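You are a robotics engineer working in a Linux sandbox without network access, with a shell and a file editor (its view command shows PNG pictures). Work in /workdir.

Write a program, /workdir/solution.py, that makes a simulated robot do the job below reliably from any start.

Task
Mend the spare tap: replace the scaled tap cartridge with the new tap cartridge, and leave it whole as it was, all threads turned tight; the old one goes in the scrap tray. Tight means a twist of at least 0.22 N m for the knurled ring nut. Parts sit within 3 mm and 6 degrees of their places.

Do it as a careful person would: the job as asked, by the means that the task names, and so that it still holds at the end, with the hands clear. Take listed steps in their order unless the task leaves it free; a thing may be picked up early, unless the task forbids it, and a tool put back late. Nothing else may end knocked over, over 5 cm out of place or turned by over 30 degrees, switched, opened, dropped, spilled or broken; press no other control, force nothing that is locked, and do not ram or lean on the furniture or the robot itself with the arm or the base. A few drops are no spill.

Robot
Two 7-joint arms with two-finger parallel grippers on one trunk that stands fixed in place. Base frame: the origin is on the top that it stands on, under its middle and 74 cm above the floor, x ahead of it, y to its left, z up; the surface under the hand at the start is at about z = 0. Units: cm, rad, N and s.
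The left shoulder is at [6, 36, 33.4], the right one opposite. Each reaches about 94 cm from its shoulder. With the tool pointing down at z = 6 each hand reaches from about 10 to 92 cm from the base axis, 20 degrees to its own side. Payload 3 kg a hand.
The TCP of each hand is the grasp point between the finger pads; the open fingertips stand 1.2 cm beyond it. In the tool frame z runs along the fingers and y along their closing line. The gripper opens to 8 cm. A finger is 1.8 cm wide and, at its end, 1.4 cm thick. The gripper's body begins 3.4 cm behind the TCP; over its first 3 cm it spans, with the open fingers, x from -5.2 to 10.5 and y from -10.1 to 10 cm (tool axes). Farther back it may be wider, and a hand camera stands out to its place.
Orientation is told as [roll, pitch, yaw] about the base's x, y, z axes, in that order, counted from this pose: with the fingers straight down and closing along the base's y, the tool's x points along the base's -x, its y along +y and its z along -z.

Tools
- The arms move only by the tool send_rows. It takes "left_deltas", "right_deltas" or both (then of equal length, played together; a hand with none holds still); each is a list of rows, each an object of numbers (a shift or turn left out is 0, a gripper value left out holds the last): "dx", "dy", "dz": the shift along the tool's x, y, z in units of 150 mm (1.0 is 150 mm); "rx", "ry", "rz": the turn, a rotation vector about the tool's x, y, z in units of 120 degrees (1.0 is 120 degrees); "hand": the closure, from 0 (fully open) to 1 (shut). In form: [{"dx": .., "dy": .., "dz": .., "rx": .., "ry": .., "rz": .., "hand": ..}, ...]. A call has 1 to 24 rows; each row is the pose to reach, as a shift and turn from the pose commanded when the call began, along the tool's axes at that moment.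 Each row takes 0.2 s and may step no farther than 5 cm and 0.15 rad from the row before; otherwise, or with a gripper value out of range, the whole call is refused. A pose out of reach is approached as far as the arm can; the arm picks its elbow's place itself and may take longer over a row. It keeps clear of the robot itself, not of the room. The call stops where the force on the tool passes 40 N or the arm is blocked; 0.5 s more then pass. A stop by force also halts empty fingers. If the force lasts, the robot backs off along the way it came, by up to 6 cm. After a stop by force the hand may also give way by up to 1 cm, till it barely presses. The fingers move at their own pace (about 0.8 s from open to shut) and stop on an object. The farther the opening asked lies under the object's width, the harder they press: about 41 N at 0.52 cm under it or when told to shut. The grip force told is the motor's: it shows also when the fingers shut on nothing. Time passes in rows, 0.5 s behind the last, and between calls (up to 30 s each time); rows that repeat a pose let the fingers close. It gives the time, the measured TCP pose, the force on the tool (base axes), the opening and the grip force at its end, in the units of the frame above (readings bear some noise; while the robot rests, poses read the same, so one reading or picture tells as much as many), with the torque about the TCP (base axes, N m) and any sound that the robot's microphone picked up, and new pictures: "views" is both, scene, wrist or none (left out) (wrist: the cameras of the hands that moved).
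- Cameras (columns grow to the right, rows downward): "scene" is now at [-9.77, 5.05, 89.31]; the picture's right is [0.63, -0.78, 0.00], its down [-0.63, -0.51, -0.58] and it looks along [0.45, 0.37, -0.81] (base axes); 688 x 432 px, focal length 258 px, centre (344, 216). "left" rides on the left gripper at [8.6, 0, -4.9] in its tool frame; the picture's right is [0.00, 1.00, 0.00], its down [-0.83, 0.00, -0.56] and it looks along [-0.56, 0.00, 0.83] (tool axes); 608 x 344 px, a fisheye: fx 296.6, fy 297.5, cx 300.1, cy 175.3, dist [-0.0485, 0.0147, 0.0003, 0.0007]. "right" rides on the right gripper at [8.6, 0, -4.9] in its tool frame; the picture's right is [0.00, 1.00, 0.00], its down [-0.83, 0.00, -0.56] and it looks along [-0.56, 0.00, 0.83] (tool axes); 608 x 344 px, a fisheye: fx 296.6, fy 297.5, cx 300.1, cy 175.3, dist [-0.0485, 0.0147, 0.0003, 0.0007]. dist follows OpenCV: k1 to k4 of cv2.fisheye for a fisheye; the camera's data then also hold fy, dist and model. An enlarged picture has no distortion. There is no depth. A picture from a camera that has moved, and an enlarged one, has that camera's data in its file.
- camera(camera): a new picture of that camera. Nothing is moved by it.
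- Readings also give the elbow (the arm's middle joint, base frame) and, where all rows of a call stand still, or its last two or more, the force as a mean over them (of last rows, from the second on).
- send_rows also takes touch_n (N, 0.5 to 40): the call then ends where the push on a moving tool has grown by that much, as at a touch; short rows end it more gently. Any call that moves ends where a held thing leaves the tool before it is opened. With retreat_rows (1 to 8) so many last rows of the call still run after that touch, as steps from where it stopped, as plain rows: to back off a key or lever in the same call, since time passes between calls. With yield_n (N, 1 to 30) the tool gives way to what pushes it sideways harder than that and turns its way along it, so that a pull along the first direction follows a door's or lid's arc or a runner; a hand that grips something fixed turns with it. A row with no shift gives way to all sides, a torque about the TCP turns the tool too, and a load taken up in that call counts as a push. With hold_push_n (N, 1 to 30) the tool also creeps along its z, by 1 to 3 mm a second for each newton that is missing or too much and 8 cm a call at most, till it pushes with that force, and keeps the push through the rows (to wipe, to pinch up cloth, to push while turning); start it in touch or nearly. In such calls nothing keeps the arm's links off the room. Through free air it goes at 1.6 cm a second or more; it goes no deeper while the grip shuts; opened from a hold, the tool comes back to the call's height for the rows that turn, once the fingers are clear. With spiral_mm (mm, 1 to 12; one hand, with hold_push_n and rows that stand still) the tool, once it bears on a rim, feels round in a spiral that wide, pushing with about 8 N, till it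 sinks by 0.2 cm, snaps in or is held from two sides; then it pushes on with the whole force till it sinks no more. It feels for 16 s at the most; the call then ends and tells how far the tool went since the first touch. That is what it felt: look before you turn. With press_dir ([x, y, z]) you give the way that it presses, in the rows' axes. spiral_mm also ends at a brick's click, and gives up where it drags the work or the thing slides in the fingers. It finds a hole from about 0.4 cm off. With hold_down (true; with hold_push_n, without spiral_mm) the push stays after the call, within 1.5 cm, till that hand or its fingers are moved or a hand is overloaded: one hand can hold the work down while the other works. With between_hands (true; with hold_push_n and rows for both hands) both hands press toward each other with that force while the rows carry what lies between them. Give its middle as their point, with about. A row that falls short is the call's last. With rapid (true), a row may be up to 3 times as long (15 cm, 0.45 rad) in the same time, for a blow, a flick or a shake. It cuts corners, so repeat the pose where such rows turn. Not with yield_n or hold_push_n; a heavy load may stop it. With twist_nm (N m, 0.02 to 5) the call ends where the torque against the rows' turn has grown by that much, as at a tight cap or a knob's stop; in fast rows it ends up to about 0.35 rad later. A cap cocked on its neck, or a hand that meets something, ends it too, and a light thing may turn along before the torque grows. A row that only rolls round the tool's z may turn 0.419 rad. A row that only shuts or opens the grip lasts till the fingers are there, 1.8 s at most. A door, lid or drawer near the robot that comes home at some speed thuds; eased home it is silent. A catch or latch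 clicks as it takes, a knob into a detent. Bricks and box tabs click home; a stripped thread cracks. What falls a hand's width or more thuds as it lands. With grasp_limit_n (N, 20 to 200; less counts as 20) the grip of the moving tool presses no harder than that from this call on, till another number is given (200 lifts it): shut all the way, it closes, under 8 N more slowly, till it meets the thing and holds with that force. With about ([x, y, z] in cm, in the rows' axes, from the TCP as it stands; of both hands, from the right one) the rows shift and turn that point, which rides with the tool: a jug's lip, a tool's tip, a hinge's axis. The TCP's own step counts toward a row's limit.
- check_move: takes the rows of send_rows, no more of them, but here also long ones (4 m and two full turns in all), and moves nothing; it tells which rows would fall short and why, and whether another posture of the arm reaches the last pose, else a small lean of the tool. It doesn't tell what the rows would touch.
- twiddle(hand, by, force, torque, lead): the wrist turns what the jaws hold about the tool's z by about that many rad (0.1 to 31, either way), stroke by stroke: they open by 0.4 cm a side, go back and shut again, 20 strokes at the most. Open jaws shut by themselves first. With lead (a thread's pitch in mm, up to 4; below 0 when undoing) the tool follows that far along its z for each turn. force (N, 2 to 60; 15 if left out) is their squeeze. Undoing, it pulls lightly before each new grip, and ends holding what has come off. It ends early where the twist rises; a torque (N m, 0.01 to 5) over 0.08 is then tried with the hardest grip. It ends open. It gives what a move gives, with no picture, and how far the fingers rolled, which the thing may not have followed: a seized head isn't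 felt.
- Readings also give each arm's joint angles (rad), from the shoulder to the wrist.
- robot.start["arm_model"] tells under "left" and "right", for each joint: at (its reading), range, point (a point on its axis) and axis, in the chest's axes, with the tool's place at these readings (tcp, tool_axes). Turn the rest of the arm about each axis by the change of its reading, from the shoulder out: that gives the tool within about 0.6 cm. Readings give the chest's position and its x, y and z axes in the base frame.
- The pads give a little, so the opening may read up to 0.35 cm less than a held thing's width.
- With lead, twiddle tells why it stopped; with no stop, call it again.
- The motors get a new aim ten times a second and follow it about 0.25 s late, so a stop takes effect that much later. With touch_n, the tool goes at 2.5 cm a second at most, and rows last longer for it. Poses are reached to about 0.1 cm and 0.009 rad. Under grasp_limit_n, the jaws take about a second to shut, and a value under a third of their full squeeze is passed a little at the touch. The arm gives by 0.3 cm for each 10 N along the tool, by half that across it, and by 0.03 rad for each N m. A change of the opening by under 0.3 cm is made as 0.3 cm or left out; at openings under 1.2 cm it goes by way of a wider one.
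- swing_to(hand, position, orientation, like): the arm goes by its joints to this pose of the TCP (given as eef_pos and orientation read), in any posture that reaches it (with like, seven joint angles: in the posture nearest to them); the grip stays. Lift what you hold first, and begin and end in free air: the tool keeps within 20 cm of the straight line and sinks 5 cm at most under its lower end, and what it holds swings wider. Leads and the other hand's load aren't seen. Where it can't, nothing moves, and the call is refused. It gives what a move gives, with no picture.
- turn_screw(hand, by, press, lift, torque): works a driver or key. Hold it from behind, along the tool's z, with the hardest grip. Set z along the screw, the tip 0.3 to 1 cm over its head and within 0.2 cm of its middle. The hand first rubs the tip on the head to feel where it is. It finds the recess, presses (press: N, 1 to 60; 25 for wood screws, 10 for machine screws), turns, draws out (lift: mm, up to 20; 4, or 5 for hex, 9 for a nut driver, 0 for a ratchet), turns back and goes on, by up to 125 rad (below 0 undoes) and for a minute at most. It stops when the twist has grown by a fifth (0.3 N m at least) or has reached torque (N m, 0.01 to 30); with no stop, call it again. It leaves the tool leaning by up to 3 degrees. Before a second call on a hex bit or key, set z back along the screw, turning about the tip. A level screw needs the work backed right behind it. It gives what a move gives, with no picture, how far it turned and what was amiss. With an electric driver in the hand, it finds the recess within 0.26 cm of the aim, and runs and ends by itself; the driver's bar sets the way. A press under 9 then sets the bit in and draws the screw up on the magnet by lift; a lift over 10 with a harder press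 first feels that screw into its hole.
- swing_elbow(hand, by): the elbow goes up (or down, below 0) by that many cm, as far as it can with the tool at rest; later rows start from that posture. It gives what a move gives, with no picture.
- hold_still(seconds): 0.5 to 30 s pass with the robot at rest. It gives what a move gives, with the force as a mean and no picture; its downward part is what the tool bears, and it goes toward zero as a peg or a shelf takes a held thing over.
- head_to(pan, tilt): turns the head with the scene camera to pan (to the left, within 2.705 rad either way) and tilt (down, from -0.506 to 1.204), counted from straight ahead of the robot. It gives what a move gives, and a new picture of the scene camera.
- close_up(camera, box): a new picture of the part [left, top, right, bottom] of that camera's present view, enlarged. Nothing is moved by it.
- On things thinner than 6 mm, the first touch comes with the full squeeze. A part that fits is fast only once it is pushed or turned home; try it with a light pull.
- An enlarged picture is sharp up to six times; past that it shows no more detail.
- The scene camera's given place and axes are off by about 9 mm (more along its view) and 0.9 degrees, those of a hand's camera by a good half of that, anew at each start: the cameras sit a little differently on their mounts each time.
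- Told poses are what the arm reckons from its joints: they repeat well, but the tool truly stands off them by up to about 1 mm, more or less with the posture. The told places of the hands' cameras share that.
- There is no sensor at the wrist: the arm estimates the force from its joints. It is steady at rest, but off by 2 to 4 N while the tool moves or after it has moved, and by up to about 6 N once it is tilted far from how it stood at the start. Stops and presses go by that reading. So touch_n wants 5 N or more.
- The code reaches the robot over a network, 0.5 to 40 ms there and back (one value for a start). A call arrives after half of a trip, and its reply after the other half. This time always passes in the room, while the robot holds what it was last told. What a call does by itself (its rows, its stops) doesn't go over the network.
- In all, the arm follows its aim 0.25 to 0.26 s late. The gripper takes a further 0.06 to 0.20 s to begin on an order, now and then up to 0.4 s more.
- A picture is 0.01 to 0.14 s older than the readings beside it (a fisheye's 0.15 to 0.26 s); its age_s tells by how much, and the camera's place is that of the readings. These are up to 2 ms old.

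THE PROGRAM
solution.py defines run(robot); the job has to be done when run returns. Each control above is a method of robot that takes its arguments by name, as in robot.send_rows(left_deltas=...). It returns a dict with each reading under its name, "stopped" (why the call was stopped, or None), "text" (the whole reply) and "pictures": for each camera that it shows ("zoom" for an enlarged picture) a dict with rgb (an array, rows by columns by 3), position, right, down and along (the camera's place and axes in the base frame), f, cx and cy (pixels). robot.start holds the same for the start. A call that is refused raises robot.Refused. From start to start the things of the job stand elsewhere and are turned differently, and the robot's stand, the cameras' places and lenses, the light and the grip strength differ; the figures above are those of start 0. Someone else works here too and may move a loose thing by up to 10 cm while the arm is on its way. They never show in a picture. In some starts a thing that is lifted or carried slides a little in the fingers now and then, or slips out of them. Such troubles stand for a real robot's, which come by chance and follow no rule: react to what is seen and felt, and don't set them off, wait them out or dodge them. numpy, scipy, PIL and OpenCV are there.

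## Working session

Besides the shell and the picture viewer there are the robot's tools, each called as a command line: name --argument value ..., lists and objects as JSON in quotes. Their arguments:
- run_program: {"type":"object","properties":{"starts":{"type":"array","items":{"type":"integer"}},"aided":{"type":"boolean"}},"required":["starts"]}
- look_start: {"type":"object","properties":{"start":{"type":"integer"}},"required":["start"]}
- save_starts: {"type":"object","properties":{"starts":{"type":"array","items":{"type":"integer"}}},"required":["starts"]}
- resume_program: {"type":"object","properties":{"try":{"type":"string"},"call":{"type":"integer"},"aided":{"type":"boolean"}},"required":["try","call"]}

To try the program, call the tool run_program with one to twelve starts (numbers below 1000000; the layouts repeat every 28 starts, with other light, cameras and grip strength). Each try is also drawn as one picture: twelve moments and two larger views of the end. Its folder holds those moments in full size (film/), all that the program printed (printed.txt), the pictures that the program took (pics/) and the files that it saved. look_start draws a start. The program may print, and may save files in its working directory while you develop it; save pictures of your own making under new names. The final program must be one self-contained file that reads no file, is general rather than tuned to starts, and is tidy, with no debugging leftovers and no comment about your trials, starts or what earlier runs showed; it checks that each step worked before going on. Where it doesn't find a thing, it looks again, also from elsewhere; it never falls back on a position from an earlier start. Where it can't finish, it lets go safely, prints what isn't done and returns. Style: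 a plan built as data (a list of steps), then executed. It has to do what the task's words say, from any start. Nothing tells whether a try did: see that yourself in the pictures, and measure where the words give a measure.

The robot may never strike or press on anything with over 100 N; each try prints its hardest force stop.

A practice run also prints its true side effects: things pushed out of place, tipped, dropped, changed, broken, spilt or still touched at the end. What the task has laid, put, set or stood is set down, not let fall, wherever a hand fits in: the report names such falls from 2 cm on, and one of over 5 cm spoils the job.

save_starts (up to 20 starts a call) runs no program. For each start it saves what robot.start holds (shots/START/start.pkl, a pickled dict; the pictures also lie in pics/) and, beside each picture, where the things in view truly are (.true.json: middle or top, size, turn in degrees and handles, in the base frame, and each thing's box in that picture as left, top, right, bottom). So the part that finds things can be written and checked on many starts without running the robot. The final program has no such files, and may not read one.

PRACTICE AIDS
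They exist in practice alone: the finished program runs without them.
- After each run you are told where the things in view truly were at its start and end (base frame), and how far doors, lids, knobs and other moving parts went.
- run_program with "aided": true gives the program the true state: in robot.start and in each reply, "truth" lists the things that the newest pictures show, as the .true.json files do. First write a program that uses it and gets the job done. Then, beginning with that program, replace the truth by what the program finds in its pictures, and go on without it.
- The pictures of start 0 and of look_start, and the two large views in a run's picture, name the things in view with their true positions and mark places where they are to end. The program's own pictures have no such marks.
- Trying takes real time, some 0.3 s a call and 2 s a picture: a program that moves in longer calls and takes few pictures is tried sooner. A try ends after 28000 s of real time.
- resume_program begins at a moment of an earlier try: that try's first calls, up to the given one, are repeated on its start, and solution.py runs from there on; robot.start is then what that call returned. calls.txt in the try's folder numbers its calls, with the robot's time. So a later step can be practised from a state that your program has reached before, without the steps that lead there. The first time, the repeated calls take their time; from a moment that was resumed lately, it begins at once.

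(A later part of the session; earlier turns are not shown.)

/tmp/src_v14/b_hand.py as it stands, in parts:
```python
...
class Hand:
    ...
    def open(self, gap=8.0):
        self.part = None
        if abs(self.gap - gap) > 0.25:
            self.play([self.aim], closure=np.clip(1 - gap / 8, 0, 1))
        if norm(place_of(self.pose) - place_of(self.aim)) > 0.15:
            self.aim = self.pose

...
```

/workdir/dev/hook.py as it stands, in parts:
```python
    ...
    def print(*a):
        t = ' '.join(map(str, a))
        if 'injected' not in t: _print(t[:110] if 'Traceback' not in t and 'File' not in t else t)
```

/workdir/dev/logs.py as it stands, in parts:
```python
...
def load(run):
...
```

run_program --starts '[139,147,148,149,150,151,152,153,154,155,156,157]'

```text
start 139: the program ran to its end; ended at 483 s after 355 calls; force stops 0; side effects: none; picture: runs/046_start139/film.png
truly, at the start (base frame, cm): new tap cartridge middle [22.6, 35.4, 4.2], turned 108.0 degrees; tap handle middle [30.5, 28.9, 15.0], turned -90.0 degrees; dome cover middle [30.5, 25.5, 12.3], turned -90.0 degrees; scrap tray top [12.5, 14.2, 0.4], turned 4.0 degrees; filter housing middle [34.1, 69.0, 6.9], turned -90.0 degrees; filter housing middle [25.3, 69.0, 6.9], turned -90.0 degrees; pump unit middle [47.5, -9.5, 7.6], turned -90.0 degrees; filter housing middle [16.5, 69.0, 6.9], turned -90.0 degrees; leaflet middle [52.0, 33.0, 13.3], turned -79.0 degrees; turned pump stand middle [47.5, -9.5, 5.0], turned -90.0 degrees; soap flask middle [38.5, -11.5, 5.6], turned -90.0 degrees
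truly, at the end (base frame, cm): new tap cartridge middle [30.3, 25.5, 10.8], turned -90.0 degrees; tap handle middle [30.4, 28.8, 15.0], turned -89.0 degrees; dome cover middle [30.5, 25.5, 12.3], turned -13.0 degrees; scaled tap cartridge middle [12.7, 13.8, 4.6], turned -60.0 degrees; scrap tray top [12.5, 14.2, 0.4], turned 4.0 degrees; pump unit middle [47.5, -9.5, 7.6], turned -90.0 degrees; rail bow middle [47.4, -31.0, 7.5], turned -90.0 degrees; turned pump stand middle [47.5, -9.5, 5.0], turned -90.0 degrees; soap flask middle [38.5, -11.5, 5.6], turned -90.0 degrees; leaflet middle [62.9, -29.5, 13.3], turned -90.0 degrees; filter housing middle [34.1, 69.0, 6.9], turned -90.0 degrees; filter housing middle [25.3, 69.0, 6.9], turned -90.0 degrees; filter housing middle [16.5, 69.0, 6.9], turned -90.0 degrees
The tap is mended.

start 147: the program ran to its end; ended at 487 s after 357 calls; force stops 0; side effects: none; picture: runs/046_start147/film.png
truly, at the start (base frame, cm): new tap cartridge middle [42.6, 39.9, 4.2], turned -25.0 degrees; tap handle middle [35.5, 28.9, 15.0], turned -90.0 degrees; dome cover middle [35.5, 25.5, 12.3], turned -90.0 degrees; scrap tray top [24.6, 13.8, 0.4], turned -16.0 degrees; leaflet middle [56.8, 17.4, 13.3], turned -89.0 degrees; pump unit middle [52.5, -9.5, 7.6], turned -90.0 degrees; turned pump stand middle [52.5, -9.5, 5.0], turned -90.0 degrees; soap flask middle [43.5, -11.5, 5.6], turned -90.0 degrees; filter housing middle [39.1, 69.0, 6.9], turned -90.0 degrees; filter housing middle [30.3, 69.0, 6.9], turned -90.0 degrees; brush pot middle [28.5, -3.0, 2.4], turned -90.0 degrees
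truly, at the end (base frame, cm): new tap cartridge middle [35.3, 25.5, 10.8], turned -90.0 degrees; tap handle middle [35.5, 28.9, 15.0], turned -90.0 degrees; dome cover middle [35.5, 25.5, 12.3], turned -74.0 degrees; scaled tap cartridge middle [24.3, 13.7, 4.6], turned -90.0 degrees; scrap tray top [24.6, 13.8, 0.4], turned -16.0 degrees; pump unit middle [52.5, -9.5, 7.6], turned -90.0 degrees; rail bow middle [52.4, -31.0, 7.5], turned -90.0 degrees; soap flask middle [43.5, -11.5, 5.6], turned -90.0 degrees; turned pump stand middle [52.5, -9.5, 5.0], turned -90.0 degrees; filter housing middle [30.3, 69.0, 6.9], turned -90.0 degrees; leaflet middle [67.9, -29.5, 13.3], turned -90.0 degrees; filter housing middle [21.5, 69.0, 6.9], turned -90.0 degrees; filter housing middle [39.1, 69.0, 6.9], turned -90.0 degrees; pump collar middle [35.0, -13.0, 1.0], turned -90.0 degrees; leaflet middle [56.8, 17.4, 13.3], turned -89.0 degrees
The tap is mended.

start 148: the program ran to its end; ended at 530 s after 406 calls; force stops 0; side effects: none; picture: runs/046_start148/film.png
truly, at the start (base frame, cm): new tap cartridge middle [23.8, 47.6, 4.2], turned -50.0 degrees; tap handle middle [35.5, 38.9, 15.0], turned -90.0 degrees; dome cover middle [35.5, 35.5, 12.3], turned -90.0 degrees; scrap tray top [32.7, 17.1, 0.4], turned 7.0 degrees; pump unit middle [52.5, 0.5, 7.6], turned -90.0 degrees; soap flask middle [43.5, -1.5, 5.6], turned -90.0 degrees; rail bow middle [52.4, -21.0, 7.5], turned -90.0 degrees; turned pump stand middle [52.5, 0.5, 5.0], turned -90.0 degrees; leaflet middle [56.8, 30.9, 13.3], turned -90.0 degrees; leaflet middle [67.9, -19.5, 13.3], turned -90.0 degrees; pump collar middle [35.0, -3.0, 1.0], turned -90.0 degrees
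truly, at the end (base frame, cm): new tap cartridge middle [35.4, 35.5, 10.8], turned -89.0 degrees; tap handle middle [35.5, 38.8, 15.0], turned -90.0 degrees; dome cover middle [35.5, 35.5, 12.3], turned -124.0 degrees; scaled tap cartridge middle [32.6, 16.9, 4.6], turned -90.0 degrees; scrap tray top [32.7, 17.1, 0.4], turned 7.0 degrees; rail bow middle [52.4, -21.0, 7.5], turned -90.0 degrees; pump unit middle [52.5, 0.5, 7.6], turned -90.0 degrees; soap flask middle [43.5, -1.5, 5.6], turned -90.0 degrees; leaflet middle [67.9, -19.5, 13.3], turned -90.0 degrees; turned pump stand middle [52.5, 0.5, 5.0], turned -90.0 degrees; long drilled block middle [52.5, -21.0, 1.7], turned -90.0 degrees; caddy base middle [40.6, -19.5, 2.7], turned -90.0 degrees; filter housing middle [30.3, 79.0, 6.9], turned -90.0 degrees; pump collar middle [35.0, -3.0, 1.0], turned -90.0 degrees; filter housing middle [21.5, 79.0, 6.9], turned -90.0 degrees; filter housing middle [39.1, 79.0, 6.9], turned -90.0 degrees
The tap is mended.

start 149: the program ran to its end; ended at 439 s after 335 calls; force stops 0; side effects: none; picture: runs/046_start149/film.png
truly, at the start (base frame, cm): new tap cartridge middle [29.7, 37.4, 4.2], turned 118.0 degrees; tap handle middle [35.5, 28.9, 15.0], turned -90.0 degrees; dome cover middle [35.5, 25.5, 12.3], turned -90.0 degrees; scrap tray top [20.9, 19.0, 0.4], turned -8.0 degrees; pump unit middle [52.5, -9.5, 7.6], turned -90.0 degrees; leaflet middle [53.7, 22.5, 13.3], turned -87.0 degrees; turned pump stand middle [52.5, -9.5, 5.0], turned -90.0 degrees; soap flask middle [43.5, -11.5, 5.6], turned -90.0 degrees; filter housing middle [39.1, 69.0, 6.9], turned -90.0 degrees; filter housing middle [30.3, 69.0, 6.9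], turned -90.0 degrees; filter housing middle [21.5, 69.0, 6.9], turned -90.0 degrees; brush pot middle [28.5, -3.0, 2.4], turned -90.0 degrees; pump collar middle [35.0, -13.0, 1.0], turned -90.0 degrees
truly, at the end (base frame, cm): new tap cartridge middle [35.3, 25.5, 10.8], turned -89.0 degrees; tap handle middle [35.5, 28.8, 15.0], turned -90.0 degrees; dome cover middle [35.5, 25.5, 12.3], turned -72.0 degrees; scaled tap cartridge middle [20.7, 19.0, 4.6], turned -90.0 degrees; scrap tray top [20.9, 19.0, 0.4], turned -8.0 degrees; pump unit middle [52.5, -9.5, 7.6], turned -90.0 degrees; rail bow middle [52.4, -31.0, 7.5], turned -90.0 degrees; soap flask middle [43.5, -11.5, 5.6], turned -90.0 degrees; turned pump stand middle [52.5, -9.5, 5.0], turned -90.0 degrees; filter housing middle [30.3, 69.0, 6.9], turned -90.0 degrees; filter housing middle [21.5, 69.0, 6.9], turned -90.0 degrees; filter housing middle [39.1, 69.0, 6.9], turned -90.0 degrees; leaflet middle [67.9, -29.5, 13.3], turned -90.0 degrees; pump collar middle [35.0, -13.0, 1.0], turned -90.0 degrees
The tap is mended.

start 150: the program ran to its end; ended at 2527 s after 1805 calls; force stops 0; side effects: none; picture: runs/046_start150/film.png
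truly, at the start (base frame, cm): new tap cartridge middle [23.1, 22.0, 4.2], turned 77.0 degrees; tap handle middle [35.5, 28.9, 15.0], turned -90.0 degrees; dome cover middle [35.5, 25.5, 12.3], turned -90.0 degrees; scrap tray top [36.3, 10.6, 0.4], turned 30.0 degrees; pump unit middle [52.5, -9.5, 7.6], turned -90.0 degrees; filter housing middle [39.1, 69.0, 6.9], turned -90.0 degrees; filter housing middle [30.3, 69.0, 6.9], turned -90.0 degrees; turned pump stand middle [52.5, -9.5, 5.0], turned -90.0 degrees; filter housing middle [21.5, 69.0, 6.9], turned -90.0 degrees; soap flask middle [43.5, -11.5, 5.6], turned -90.0 degrees; leaflet middle [60.9, 34.5, 13.3], turned -105.0 degrees; rail bow middle [52.4, -31.0, 7.5], turned -90.0 degrees; leaflet middle [67.9, -29.5, 13.3], turned -90.0 degrees
truly, at the end (base frame, cm): new tap cartridge middle [35.4, 25.5, 10.8], turned -93.0 degrees; tap handle middle [19.0, 11.7, 1.7], turned -120.0 degrees; knurled ring nut middle [35.5, 25.5, 12.2], turned -27.0 degrees; dome cover middle [14.4, 16.4, 1.1], turned 31.0 degrees; scaled tap cartridge middle [36.1, 10.5, 4.6], turned -30.0 degrees; scrap tray top [36.3, 10.6, 0.4], turned 30.0 degrees; pump unit middle [52.5, -9.5, 7.6], turned -90.0 degrees; rail bow middle [52.4, -31.0, 7.5], turned -90.0 degrees; soap flask middle [43.5, -11.5, 5.6], turned -90.0 degrees; turned pump stand middle [52.5, -9.5, 5.0], turned -90.0 degrees; filter housing middle [30.3, 69.0, 6.9], turned -90.0 degrees; filter housing middle [21.5, 69.0, 6.9], turned -90.0 degrees; filter housing middle [39.1, 69.0, 6.9], turned -90.0 degrees; leaflet middle [67.9, -29.5, 13.3], turned -90.0 degrees; pump collar middle [35.0, -13.0, 1.0], turned -90.0 degrees
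take the dome cover off: the dome cover left the fingers
put the new cartridge in: the new cartridge left the fingers
put the new cartridge in: the new cartridge left the fingers
screw the ring nut on tight: the ring nut left the fingers
screw the ring nut on tight: the ring nut has been moved
screw the ring nut on tight: the left hand finds no way
screw the ring nut on tight: the ring nut has been moved
screw the ring nut on tight: the ring nut does not come tight
screw the ring nut on tight: the ring nut does not come tight
screw the ring nut on tight: the ring nut does not come tight
screw the ring nut on tight: the ring nut does not come tight
screw the ring nut on tight: the ring nut does not come tight
screw the ring nut on tight: the ring nut does not come tight
screw the ring nut on tight: the ring nut does not come tight
Stopped: it takes too long. Not done: screw the ring nut on tight; press the dome cover on; put the handle on; take the hands away

start 151: the program ran to its end; ended at 476 s after 356 calls; force stops 0; side effects: none; picture: runs/046_start151/film.png
truly, at the start (base frame, cm): new tap cartridge middle [22.9, 28.0, 4.2], turned -101.0 degrees; tap handle middle [35.5, 28.9, 15.0], turned -90.0 degrees; dome cover middle [35.5, 25.5, 12.3], turned -90.0 degrees; scrap tray top [30.8, 14.0, 0.4], turned -27.0 degrees; filter housing middle [39.1, 69.0, 6.9], turned -90.0 degrees; leaflet middle [58.8, 25.4, 13.3], turned -72.0 degrees; pump unit middle [52.5, -9.5, 7.6], turned -90.0 degrees; filter housing middle [30.3, 69.0, 6.9], turned -90.0 degrees; turned pump stand middle [52.5, -9.5, 5.0], turned -90.0 degrees; filter housing middle [21.5, 69.0, 6.9], turned -90.0 degrees; soap flask middle [43.5, -11.5, 5.6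], turned -90.0 degrees; scrap tray middle [30.8, 14.0, 1.1], turned -27.0 degrees
truly, at the end (base frame, cm): new tap cartridge middle [35.3, 25.5, 10.8], turned -91.0 degrees; tap handle middle [35.5, 28.8, 15.0], turned -90.0 degrees; dome cover middle [35.5, 25.5, 12.3], turned -76.0 degrees; scaled tap cartridge middle [30.6, 13.8, 4.6], turned -60.0 degrees; scrap tray top [30.8, 14.0, 0.4], turned -27.0 degrees; pump unit middle [52.5, -9.5, 7.6], turned -90.0 degrees; rail bow middle [52.4, -31.0, 7.5], turned -90.0 degrees; soap flask middle [43.5, -11.5, 5.6], turned -90.0 degrees; turned pump stand middle [52.5, -9.5, 5.0], turned -90.0 degrees; filter housing middle [30.3, 69.0, 6.9], turned -90.0 degrees; filter housing middle [21.5, 69.0, 6.9], turned -90.0 degrees; leaflet middle [67.9, -29.5, 13.3], turned -90.0 degrees; filter housing middle [39.1, 69.0, 6.9], turned -90.0 degrees; pump collar middle [35.0, -13.0, 1.0], turned -90.0 degrees
The tap is mended.

start 152: the program ran to its end; ended at 430 s after 326 calls; force stops 0; side effects: none; picture: runs/046_start152/film.png
truly, at the start (base frame, cm): new tap cartridge middle [43.3, 17.6, 4.2], turned -135.0 degrees; tap handle middle [35.5, 28.9, 15.0], turned -90.0 degrees; dome cover middle [35.5, 25.5, 12.3], turned -90.0 degrees; scrap tray top [22.1, 12.1, 0.4], turned -38.0 degrees; pump unit middle [52.5, -9.5, 7.6], turned -90.0 degrees; filter housing middle [39.1, 69.0, 6.9], turned -90.0 degrees; leaflet middle [58.6, 18.7, 13.3], turned -91.0 degrees; filter housing middle [30.3, 69.0, 6.9], turned -90.0 degrees; turned pump stand middle [52.5, -9.5, 5.0], turned -90.0 degrees; soap flask middle [43.5, -11.5, 5.6], turned -90.0 degrees; filter housing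 middle [21.5, 69.0, 6.9], turned -90.0 degrees; brush pot middle [28.5, -3.0, 2.4], turned -90.0 degrees
truly, at the end (base frame, cm): new tap cartridge middle [35.4, 25.5, 10.8], turned -90.0 degrees; tap handle middle [35.5, 28.8, 15.0], turned -90.0 degrees; dome cover middle [35.5, 25.5, 12.3], turned -58.0 degrees; scaled tap cartridge middle [21.8, 12.1, 4.6], turned -90.0 degrees; scrap tray top [22.1, 12.1, 0.4], turned -38.0 degrees; pump unit middle [52.5, -9.5, 7.6], turned -90.0 degrees; rail bow middle [52.4, -31.0, 7.5], turned -90.0 degrees; soap flask middle [43.5, -11.5, 5.6], turned -90.0 degrees; turned pump stand middle [52.5, -9.5, 5.0], turned -90.0 degrees; filter housing middle [30.3, 69.0, 6.9], turned -90.0 degrees; filter housing middle [21.5, 69.0, 6.9], turned -90.0 degrees; filter housing middle [39.1, 69.0, 6.9], turned -90.0 degrees; leaflet middle [67.9, -29.5, 13.3], turned -90.0 degrees; pump collar middle [35.0, -13.0, 1.0], turned -90.0 degrees
The tap is mended.

start 153: the program ran to its end; ended at 557 s after 380 calls; force stops 0; side effects: none; picture: runs/046_start153/film.png
truly, at the start (base frame, cm): new tap cartridge middle [40.1, 19.6, 4.2], turned 103.0 degrees; tap handle middle [30.5, 28.9, 15.0], turned -90.0 degrees; dome cover middle [30.5, 25.5, 12.3], turned -90.0 degrees; scrap tray top [12.8, 16.2, 0.4], turned -38.0 degrees; filter housing middle [34.1, 69.0, 6.9], turned -90.0 degrees; filter housing middle [25.3, 69.0, 6.9], turned -90.0 degrees; filter housing middle [16.5, 69.0, 6.9], turned -90.0 degrees; pump unit middle [47.5, -9.5, 7.6], turned -90.0 degrees; leaflet middle [59.6, 32.5, 13.3], turned -96.0 degrees; turned pump stand middle [47.5, -9.5, 5.0], turned -90.0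 degrees; housing seal middle [38.0, 80.7, 0.4], turned -90.0 degrees
truly, at the end (base frame, cm): new tap cartridge middle [30.3, 25.5, 10.8], turned -91.0 degrees; tap handle middle [30.5, 28.8, 15.0], turned -90.0 degrees; dome cover middle [30.5, 25.5, 12.3], turned -18.0 degrees; scaled tap cartridge middle [12.9, 15.9, 4.6], turned -90.0 degrees; scrap tray top [12.8, 16.2, 0.4], turned -38.0 degrees; pump unit middle [47.5, -9.5, 7.6], turned -90.0 degrees; rail bow middle [47.4, -31.0, 7.5], turned -90.0 degrees; turned pump stand middle [47.5, -9.5, 5.0], turned -90.0 degrees; soap flask middle [38.5, -11.5, 5.6], turned -90.0 degrees; leaflet middle [62.9, -29.5, 13.3], turned -90.0 degrees; filter housing middle [34.1, 69.0, 6.9], turned -90.0 degrees; filter housing middle [25.3, 69.0, 6.9], turned -90.0 degrees; filter housing middle [16.5, 69.0, 6.9], turned -90.0 degrees
put the new cartridge in: the new cartridge does not go into its place
The tap is mended.

start 154: the program ran to its end; ended at 1182 s after 773 calls; force stops 0; side effects: none; picture: runs/046_start154/film.png
truly, at the start (base frame, cm): new tap cartridge middle [20.7, 28.7, 4.2], turned 41.0 degrees; tap handle middle [35.5, 28.9, 15.0], turned -90.0 degrees; dome cover middle [35.5, 25.5, 12.3], turned -90.0 degrees; scrap tray top [33.5, 41.2, 0.4], turned 95.0 degrees; pump unit middle [52.5, -9.5, 7.6], turned -90.0 degrees; turned pump stand middle [52.5, -9.5, 5.0], turned -90.0 degrees; soap flask middle [43.5, -11.5, 5.6], turned -90.0 degrees; leaflet middle [53.2, 21.1, 13.3], turned -92.0 degrees; filter housing middle [39.1, 69.0, 6.9], turned -90.0 degrees; scrap tray middle [33.5, 41.2, 1.1], turned 95.0 degrees; filter housing middle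 [30.3, 69.0, 6.9], turned -90.0 degrees; rail bow middle [52.4, -31.0, 7.5], turned -90.0 degrees; pump collar middle [35.0, -13.0, 1.0], turned -90.0 degrees; brush pot middle [28.5, -3.0, 2.4], turned -90.0 degrees; filter housing middle [21.5, 69.0, 6.9], turned -90.0 degrees
truly, at the end (base frame, cm): new tap cartridge middle [35.3, 25.5, 10.8], turned -90.0 degrees; tap handle middle [35.5, 28.9, 15.0], turned -90.0 degrees; dome cover middle [35.5, 25.5, 12.3], turned -103.0 degrees; scaled tap cartridge middle [36.0, 40.0, 2.0], turned -80.0 degrees; scrap tray top [36.1, 42.4, 0.4], turned 95.0 degrees; pump unit middle [52.5, -9.5, 7.6], turned -90.0 degrees; rail bow middle [52.4, -31.0, 7.5], turned -90.0 degrees; soap flask middle [43.5, -11.5, 5.6], turned -90.0 degrees; turned pump stand middle [52.5, -9.5, 5.0], turned -90.0 degrees; filter housing middle [30.3, 69.0, 6.9], turned -90.0 degrees; filter housing middle [21.5, 69.0, 6.9], turned -90.0 degrees; filter housing middle [39.1, 69.0, 6.9], turned -90.0 degrees; leaflet middle [67.9, -29.5, 13.3], turned -90.0 degrees; pump collar middle [35.0, -13.0, 1.0], turned -90.0 degrees
put the scaled cartridge in the scrap tray: the scaled cartridge is not in the tray
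put the scaled cartridge in the scrap tray: the left hand finds no way
put the scaled cartridge in the scrap tray: the scaled cartridge is not in the tray
put the scaled cartridge in the scrap tray: swing_to was refused: it found no way there; nothing moved
put the scaled cartridge in the scrap tray: swing_to was refused: it found no way there; nothing moved
put the scaled cartridge in the scrap tray: no hand can get at the scaled cartridge
The tap is mended.

start 155: the program ran to its end; ended at 517 s after 380 calls; force stops 0; side effects: none; picture: runs/046_start155/film.png
truly, at the start (base frame, cm): new tap cartridge middle [40.2, 45.6, 4.2], turned -102.0 degrees; tap handle middle [35.5, 38.9, 15.0], turned -90.0 degrees; dome cover middle [35.5, 35.5, 12.3], turned -90.0 degrees; scrap tray top [27.1, 23.3, 0.4], turned -24.0 degrees; pump unit middle [52.5, 0.5, 7.6], turned -90.0 degrees; soap flask middle [43.5, -1.5, 5.6], turned -90.0 degrees; filter housing middle [39.1, 79.0, 6.9], turned -90.0 degrees; turned pump stand middle [52.5, 0.5, 5.0], turned -90.0 degrees; filter housing middle [30.3, 79.0, 6.9], turned -90.0 degrees; leaflet middle [60.8, 36.4, 13.3], turned -106.0 degrees; rail bow middle [52.4, -21.0, 7.5], turned -90.0 degrees; filter housing middle [21.5, 79.0, 6.9], turned -90.0 degrees
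truly, at the end (base frame, cm): new tap cartridge middle [35.4, 35.5, 10.8], turned -89.0 degrees; tap handle middle [35.4, 38.8, 15.0], turned -89.0 degrees; dome cover middle [35.5, 35.5, 12.3], turned -21.0 degrees; scaled tap cartridge middle [27.1, 23.1, 4.6], turned -90.0 degrees; scrap tray top [27.1, 23.3, 0.4], turned -24.0 degrees; rail bow middle [52.4, -21.0, 7.5], turned -90.0 degrees; pump unit middle [52.5, 0.5, 7.6], turned -90.0 degrees; soap flask middle [43.5, -1.5, 5.6], turned -90.0 degrees; leaflet middle [67.9, -19.5, 13.3], turned -90.0 degrees; turned pump stand middle [52.5, 0.5, 5.0], turned -90.0 degrees; long drilled block middle [52.5, -21.0, 1.7], turned -90.0 degrees; caddy base middle [40.6, -19.5, 2.7], turned -90.0 degrees; filter housing middle [30.3, 79.0, 6.9], turned -90.0 degrees; pump collar middle [35.0, -3.0, 1.0], turned -90.0 degrees; filter housing middle [21.5, 79.0, 6.9], turned -90.0 degrees; filter housing middle [39.1, 79.0, 6.9], turned -90.0 degrees
The tap is mended.

start 156: the program ran to its end; ended at 471 s after 348 calls; force stops 0; side effects: none; picture: runs/046_start156/film.png
truly, at the start (base frame, cm): new tap cartridge middle [19.6, 29.4, 4.2], turned -145.0 degrees; tap handle middle [35.5, 28.9, 15.0], turned -90.0 degrees; dome cover middle [35.5, 25.5, 12.3], turned -90.0 degrees; scrap tray top [19.3, 10.1, 0.4], turned 14.0 degrees; filter housing middle [30.3, 69.0, 6.9], turned -90.0 degrees; filter housing middle [39.1, 69.0, 6.9], turned -90.0 degrees; filter housing middle [21.5, 69.0, 6.9], turned -90.0 degrees; pump unit middle [52.5, -9.5, 7.6], turned -90.0 degrees; leaflet middle [55.5, 17.0, 13.3], turned -86.0 degrees; soap flask middle [43.5, -11.5, 5.6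], turned -90.0 degrees; turned pump stand middle [52.5, -9.5, 5.0], turned -90.0 degrees
truly, at the end (base frame, cm): new tap cartridge middle [35.3, 25.5, 10.8], turned -89.0 degrees; tap handle middle [35.4, 28.9, 15.0], turned -89.0 degrees; dome cover middle [35.5, 25.5, 12.3], turned -65.0 degrees; scaled tap cartridge middle [19.1, 9.9, 4.6], turned -60.0 degrees; scrap tray top [19.3, 10.1, 0.4], turned 14.0 degrees; pump unit middle [52.5, -9.5, 7.6], turned -90.0 degrees; rail bow middle [52.4, -31.0, 7.5], turned -90.0 degrees; soap flask middle [43.5, -11.5, 5.6], turned -90.0 degrees; turned pump stand middle [52.5, -9.5, 5.0], turned -90.0 degrees; filter housing middle [30.3, 69.0, 6.9], turned -90.0 degrees; filter housing middle [21.5, 69.0, 6.9], turned -90.0 degrees; leaflet middle [67.9, -29.5, 13.3], turned -90.0 degrees; filter housing middle [39.1, 69.0, 6.9], turned -90.0 degrees; leaflet middle [55.5, 17.0, 13.3], turned -86.0 degrees; pump collar middle [35.0, -13.0, 1.0], turned -90.0 degrees
The tap is mended.

start 157: the program ran to its end; ended at 527 s after 378 calls; force stops 0; side effects: none; picture: runs/046_start157/film.png
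truly, at the start (base frame, cm): new tap cartridge middle [40.4, 59.6, 4.2], turned -153.0 degrees; tap handle middle [35.5, 38.9, 15.0], turned -90.0 degrees; dome cover middle [35.5, 35.5, 12.3], turned -90.0 degrees; scrap tray top [29.4, 21.1, 0.4], turned -31.0 degrees; pump unit middle [52.5, 0.5, 7.6], turned -90.0 degrees; soap flask middle [43.5, -1.5, 5.6], turned -90.0 degrees; turned pump stand middle [52.5, 0.5, 5.0], turned -90.0 degrees; rail bow middle [52.4, -21.0, 7.5], turned -90.0 degrees; pump collar middle [35.0, -3.0, 1.0], turned -90.0 degrees; leaflet middle [58.5, 32.1, 13.3], turned -100.0 degrees; leaflet middle [67.9, -19.5, 13.3], turned -90.0 degrees; brush pot middle [28.5, 7.0, 2.4], turned -90.0 degrees; pump head middle [27.0, -3.8, 1.1], turned -90.0 degrees; caddy base middle [40.6, -19.5, 2.7], turned -90.0 degrees; long drilled block middle [52.5, -21.0, 1.7], turned -90.0 degrees
truly, at the end (base frame, cm): new tap cartridge middle [35.4, 35.5, 10.8], turned -90.0 degrees; tap handle middle [35.5, 38.8, 15.0], turned -90.0 degrees; dome cover middle [35.5, 35.5, 12.3], turned -161.0 degrees; scaled tap cartridge middle [29.3, 20.9, 4.6], turned -90.0 degrees; scrap tray top [29.4, 21.1, 0.4], turned -31.0 degrees; rail bow middle [52.4, -21.0, 7.5], turned -90.0 degrees; pump unit middle [52.5, 0.5, 7.6], turned -90.0 degrees; soap flask middle [43.5, -1.5, 5.6], turned -90.0 degrees; leaflet middle [67.9, -19.5, 13.3], turned -90.0 degrees; turned pump stand middle [52.5, 0.5, 5.0], turned -90.0 degrees; long drilled block middle [52.5, -21.0, 1.7], turned -90.0 degrees; caddy base middle [40.6, -19.5, 2.7], turned -90.0 degrees; filter housing middle [30.3, 79.0, 6.9], turned -90.0 degrees; pump collar middle [35.0,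 -3.0, 1.0], turned -90.0 degrees; filter housing middle [21.5, 79.0, 6.9], turned -90.0 degrees; filter housing middle [39.1, 79.0, 6.9], turned -90.0 degrees
The tap is mended.
```

View /workdir/runs/046_start150/film.png

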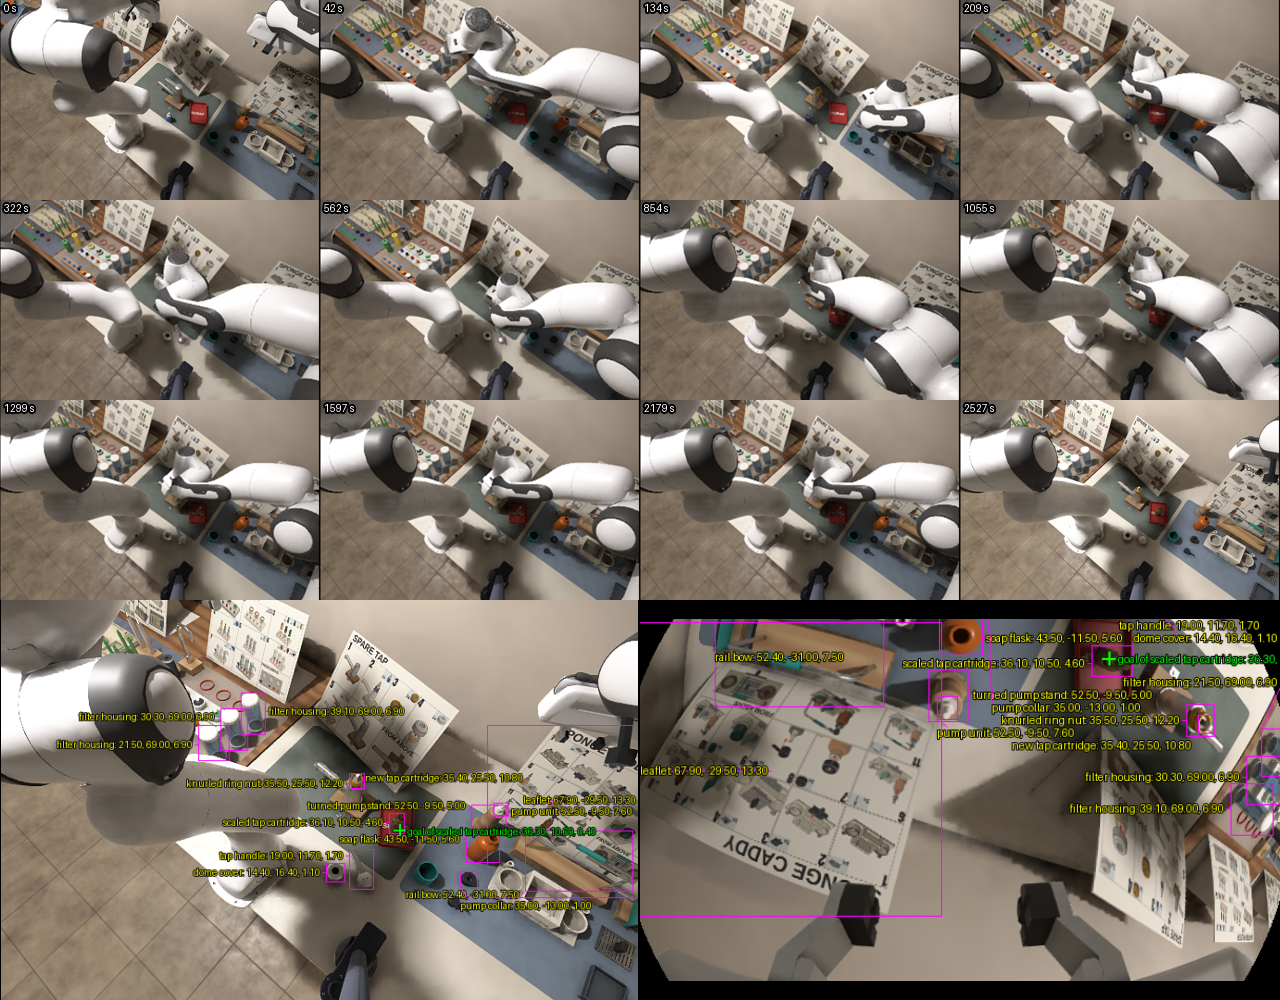

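View /workdir/runs/046_start154/film.png

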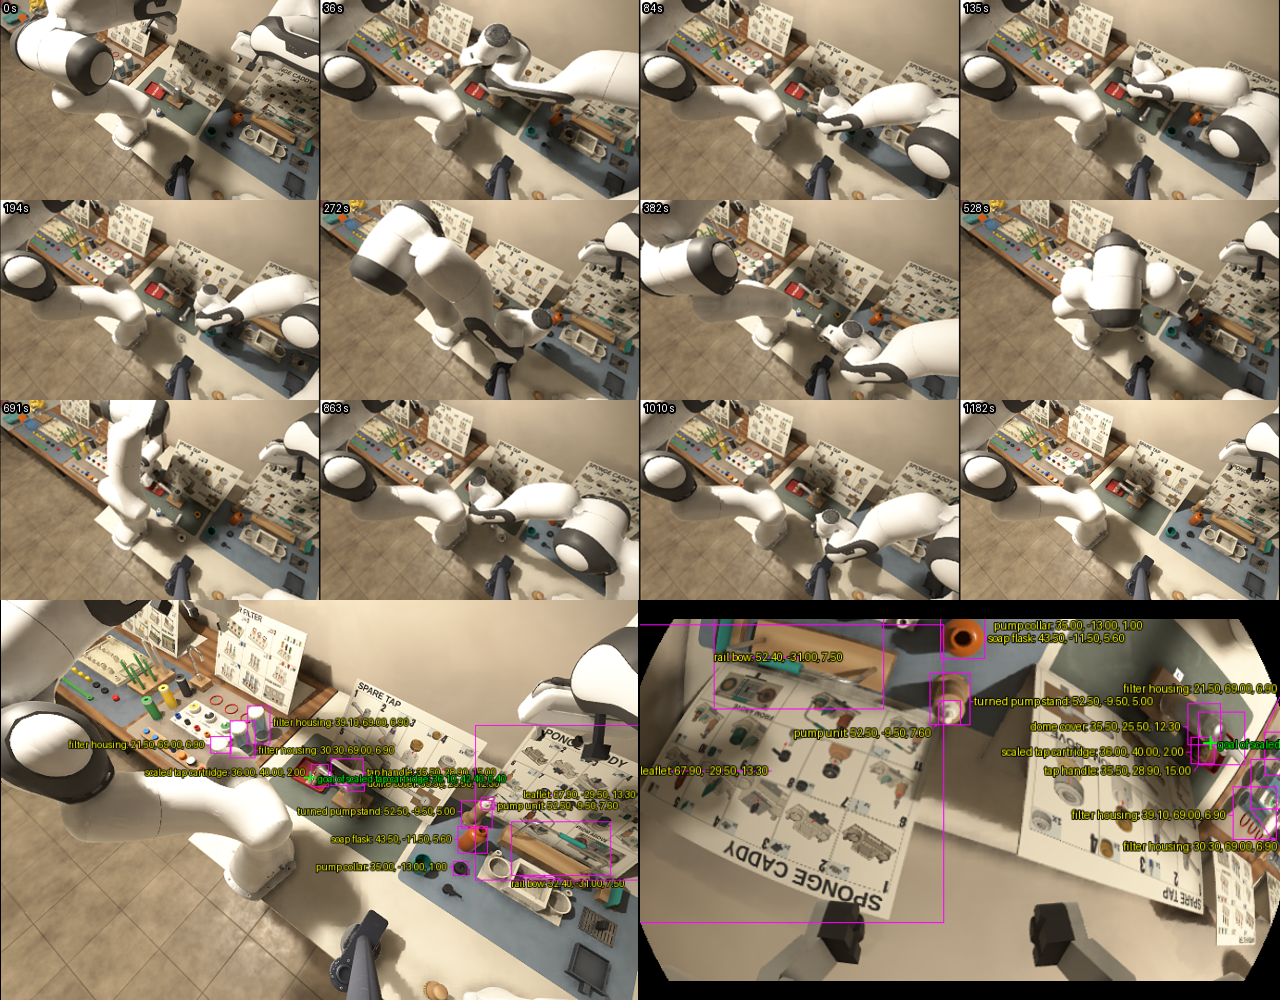

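```bash
cd /workdir; cat dev/pics.py; python - <<'E'
import json,glob,numpy as np
d='runs/046_start150'
fs=sorted([f for f in glob.glob(d+'/pics/*.json') if not f.split('/')[-1].startswith('000')], key=lambda f:int(f.split('/')[-1].split('_')[0]))
calls=[l.split()[3] for l in open(d+'/calls.txt')]
k=0; out=[]
for i,c in enumerate(calls):
    if c in('camera','close_up'):
        j=json.load(open(fs[k])); n=fs[k].split('/')[-1].split('_')[0]; k+=1
        p=np.array(j['position']); out.append('%s/c%d(%d,%d,%d)'%(n,i+1,*p))
    if i and calls[i]==calls[i-1]=='hold_still': out.append('\n**SETBACK**')
print(' '.join(out))
E
```

```text
"""Montage of a run's own pictures between two picture numbers."""
exec(open('/workdir/dev/env.py').read())
import glob,json,os
run,lo,hi=sys.argv[1],int(sys.argv[2]),int(sys.argv[3]); S=int(sys.argv[4]) if len(sys.argv)>4 else 215
fs=sorted((int(os.path.basename(f).split('_')[0]),f) for f in glob.glob(f'/workdir/runs/{run}/pics/*.png'))
fs=[(n,f) for n,f in fs if lo<=n<=hi]; ims=[];labels=[]
for n,f in fs:
    im=cv2.imread(f); g=max(1,min(3,110/max(im.mean(),1))); ims.append(cv2.rotate(np.clip(im*float(g),0,255).astype(np.uint8),cv2.ROTATE_180))
    labels.append(f"{n} {np.round(json.load(open(f[:-4]+'.json'))['position']).astype(int).tolist()}")
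sheet('/tmp/p.png',ims,S,labels); print(len(ims))
007/c6(24,0,46) 010/c9(28,3,45) 014/c12(24,6,46) 017/c15(24,20,45) 020/c18(29,23,46) 024/c21(24,26,46) 025/c22(24,26,46) 028/c25(26,25,32) 032/c28(26,22,25) 036/c31(35,16,26) 039/c34(43,22,25) 043/c37(43,25,32) 048/c41(32,37,45) 052/c45(36,40,45) 056/c48(32,43,46) 062/c53(28,32,20) 070/c59(38,17,27) 081/c68(38,17,22) 087/c73(15,0,10) 094/c79(15,0,14) 100/c84(31,18,25) 110/c92(31,18,22) 116/c97(46,-7,10) 
**SETBACK** 127/c107(46,-7,33) 133/c112(43,4,33) 140/c118(23,-11,29) 146/c123(46,-6,14) 150/c127(46,-6,8) 156/c132(46,-6,8) 162/c137(23,16,10) 168/c143(23,16,14) 174/c148(43,23,25) 213/c182(27,27,22) 218/c187(18,28,10) 224/c193(18,28,14) 230/c198(26,25,26) 241/c208(26,25,24) 246/c213(31,3,17) 247/c214(31,3,17) 254/c220(31,3,20) 259/c225(14,24,20) 265/c230(14,23,15) 271/c236(14,23,14) 
**SETBACK** 283/c247(14,22,33) 288/c252(27,14,33) 293/c257(31,37,29) 300/c263(14,24,20) 303/c266(14,24,14) 310/c272(14,24,14) 
**SETBACK** 321/c283(14,22,33) 327/c288(27,14,33) 332/c293(38,31,29) 339/c299(14,24,20) 343/c303(14,24,15) 350/c309(14,24,14) 355/c314(44,25,25) 356/c315(44,25,25) 365/c323(43,26,25) 371/c329(17,29,14) 376/c334(18,29,9) 382/c340(18,29,8) 
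**SETBACK** 394/c351(19,26,33) 399/c356(31,23,33) 404/c361(34,35,33) 410/c366(35,18,14) 415/c371(35,17,14) 419/c375(35,18,9) 431/c386(29,22,30) 436/c391(25,24,16) 444/c399(16,11,18) 
**SETBACK** 460/c414(19,16,15) 465/c419(17,12,18) 470/c424(18,18,14) 475/c429(18,17,14) 478/c432(18,17,9) 488/c441(29,26,14) 494/c447(39,17,18) 499/c452(29,26,14) 503/c456(29,26,8) 511/c463(29,26,8) 515/c467(36,34,23) 516/c468(36,34,23) 662/c610(41,19,25) 698/c645(27,27,22) 703/c650(40,32,23) 704/c651(40,32,23) 850/c793(37,33,25) 885/c827(27,27,22) 890/c832(40,32,23) 891/c833(40,32,23) 1039/c978(28,21,25) 1073/c1012(27,27,22) 1079/c1017(39,32,23) 1080/c1018(39,32,23) 1225/c1161(39,33,25) 1260/c1195(27,27,22) 1265/c1200(40,32,23) 1266/c1201(40,32,23) 1414/c1347(43,23,25) 1449/c1382(27,27,22) 1454/c1387(40,32,24) 1455/c1388(40,32,24) 1603/c1534(28,21,25) 1639/c1569(26,27,22) 1644/c1574(39,33,23) 1645/c1575(39,33,23) 1791/c1720(35,16,25) 1827/c1755(27,27,22) 1832/c1760(39,33,23) 1833/c1761(39,33,23)
```

```bash
cd /workdir; python dev/pics.py 046_start150 365 891 250
```

```text
33
```

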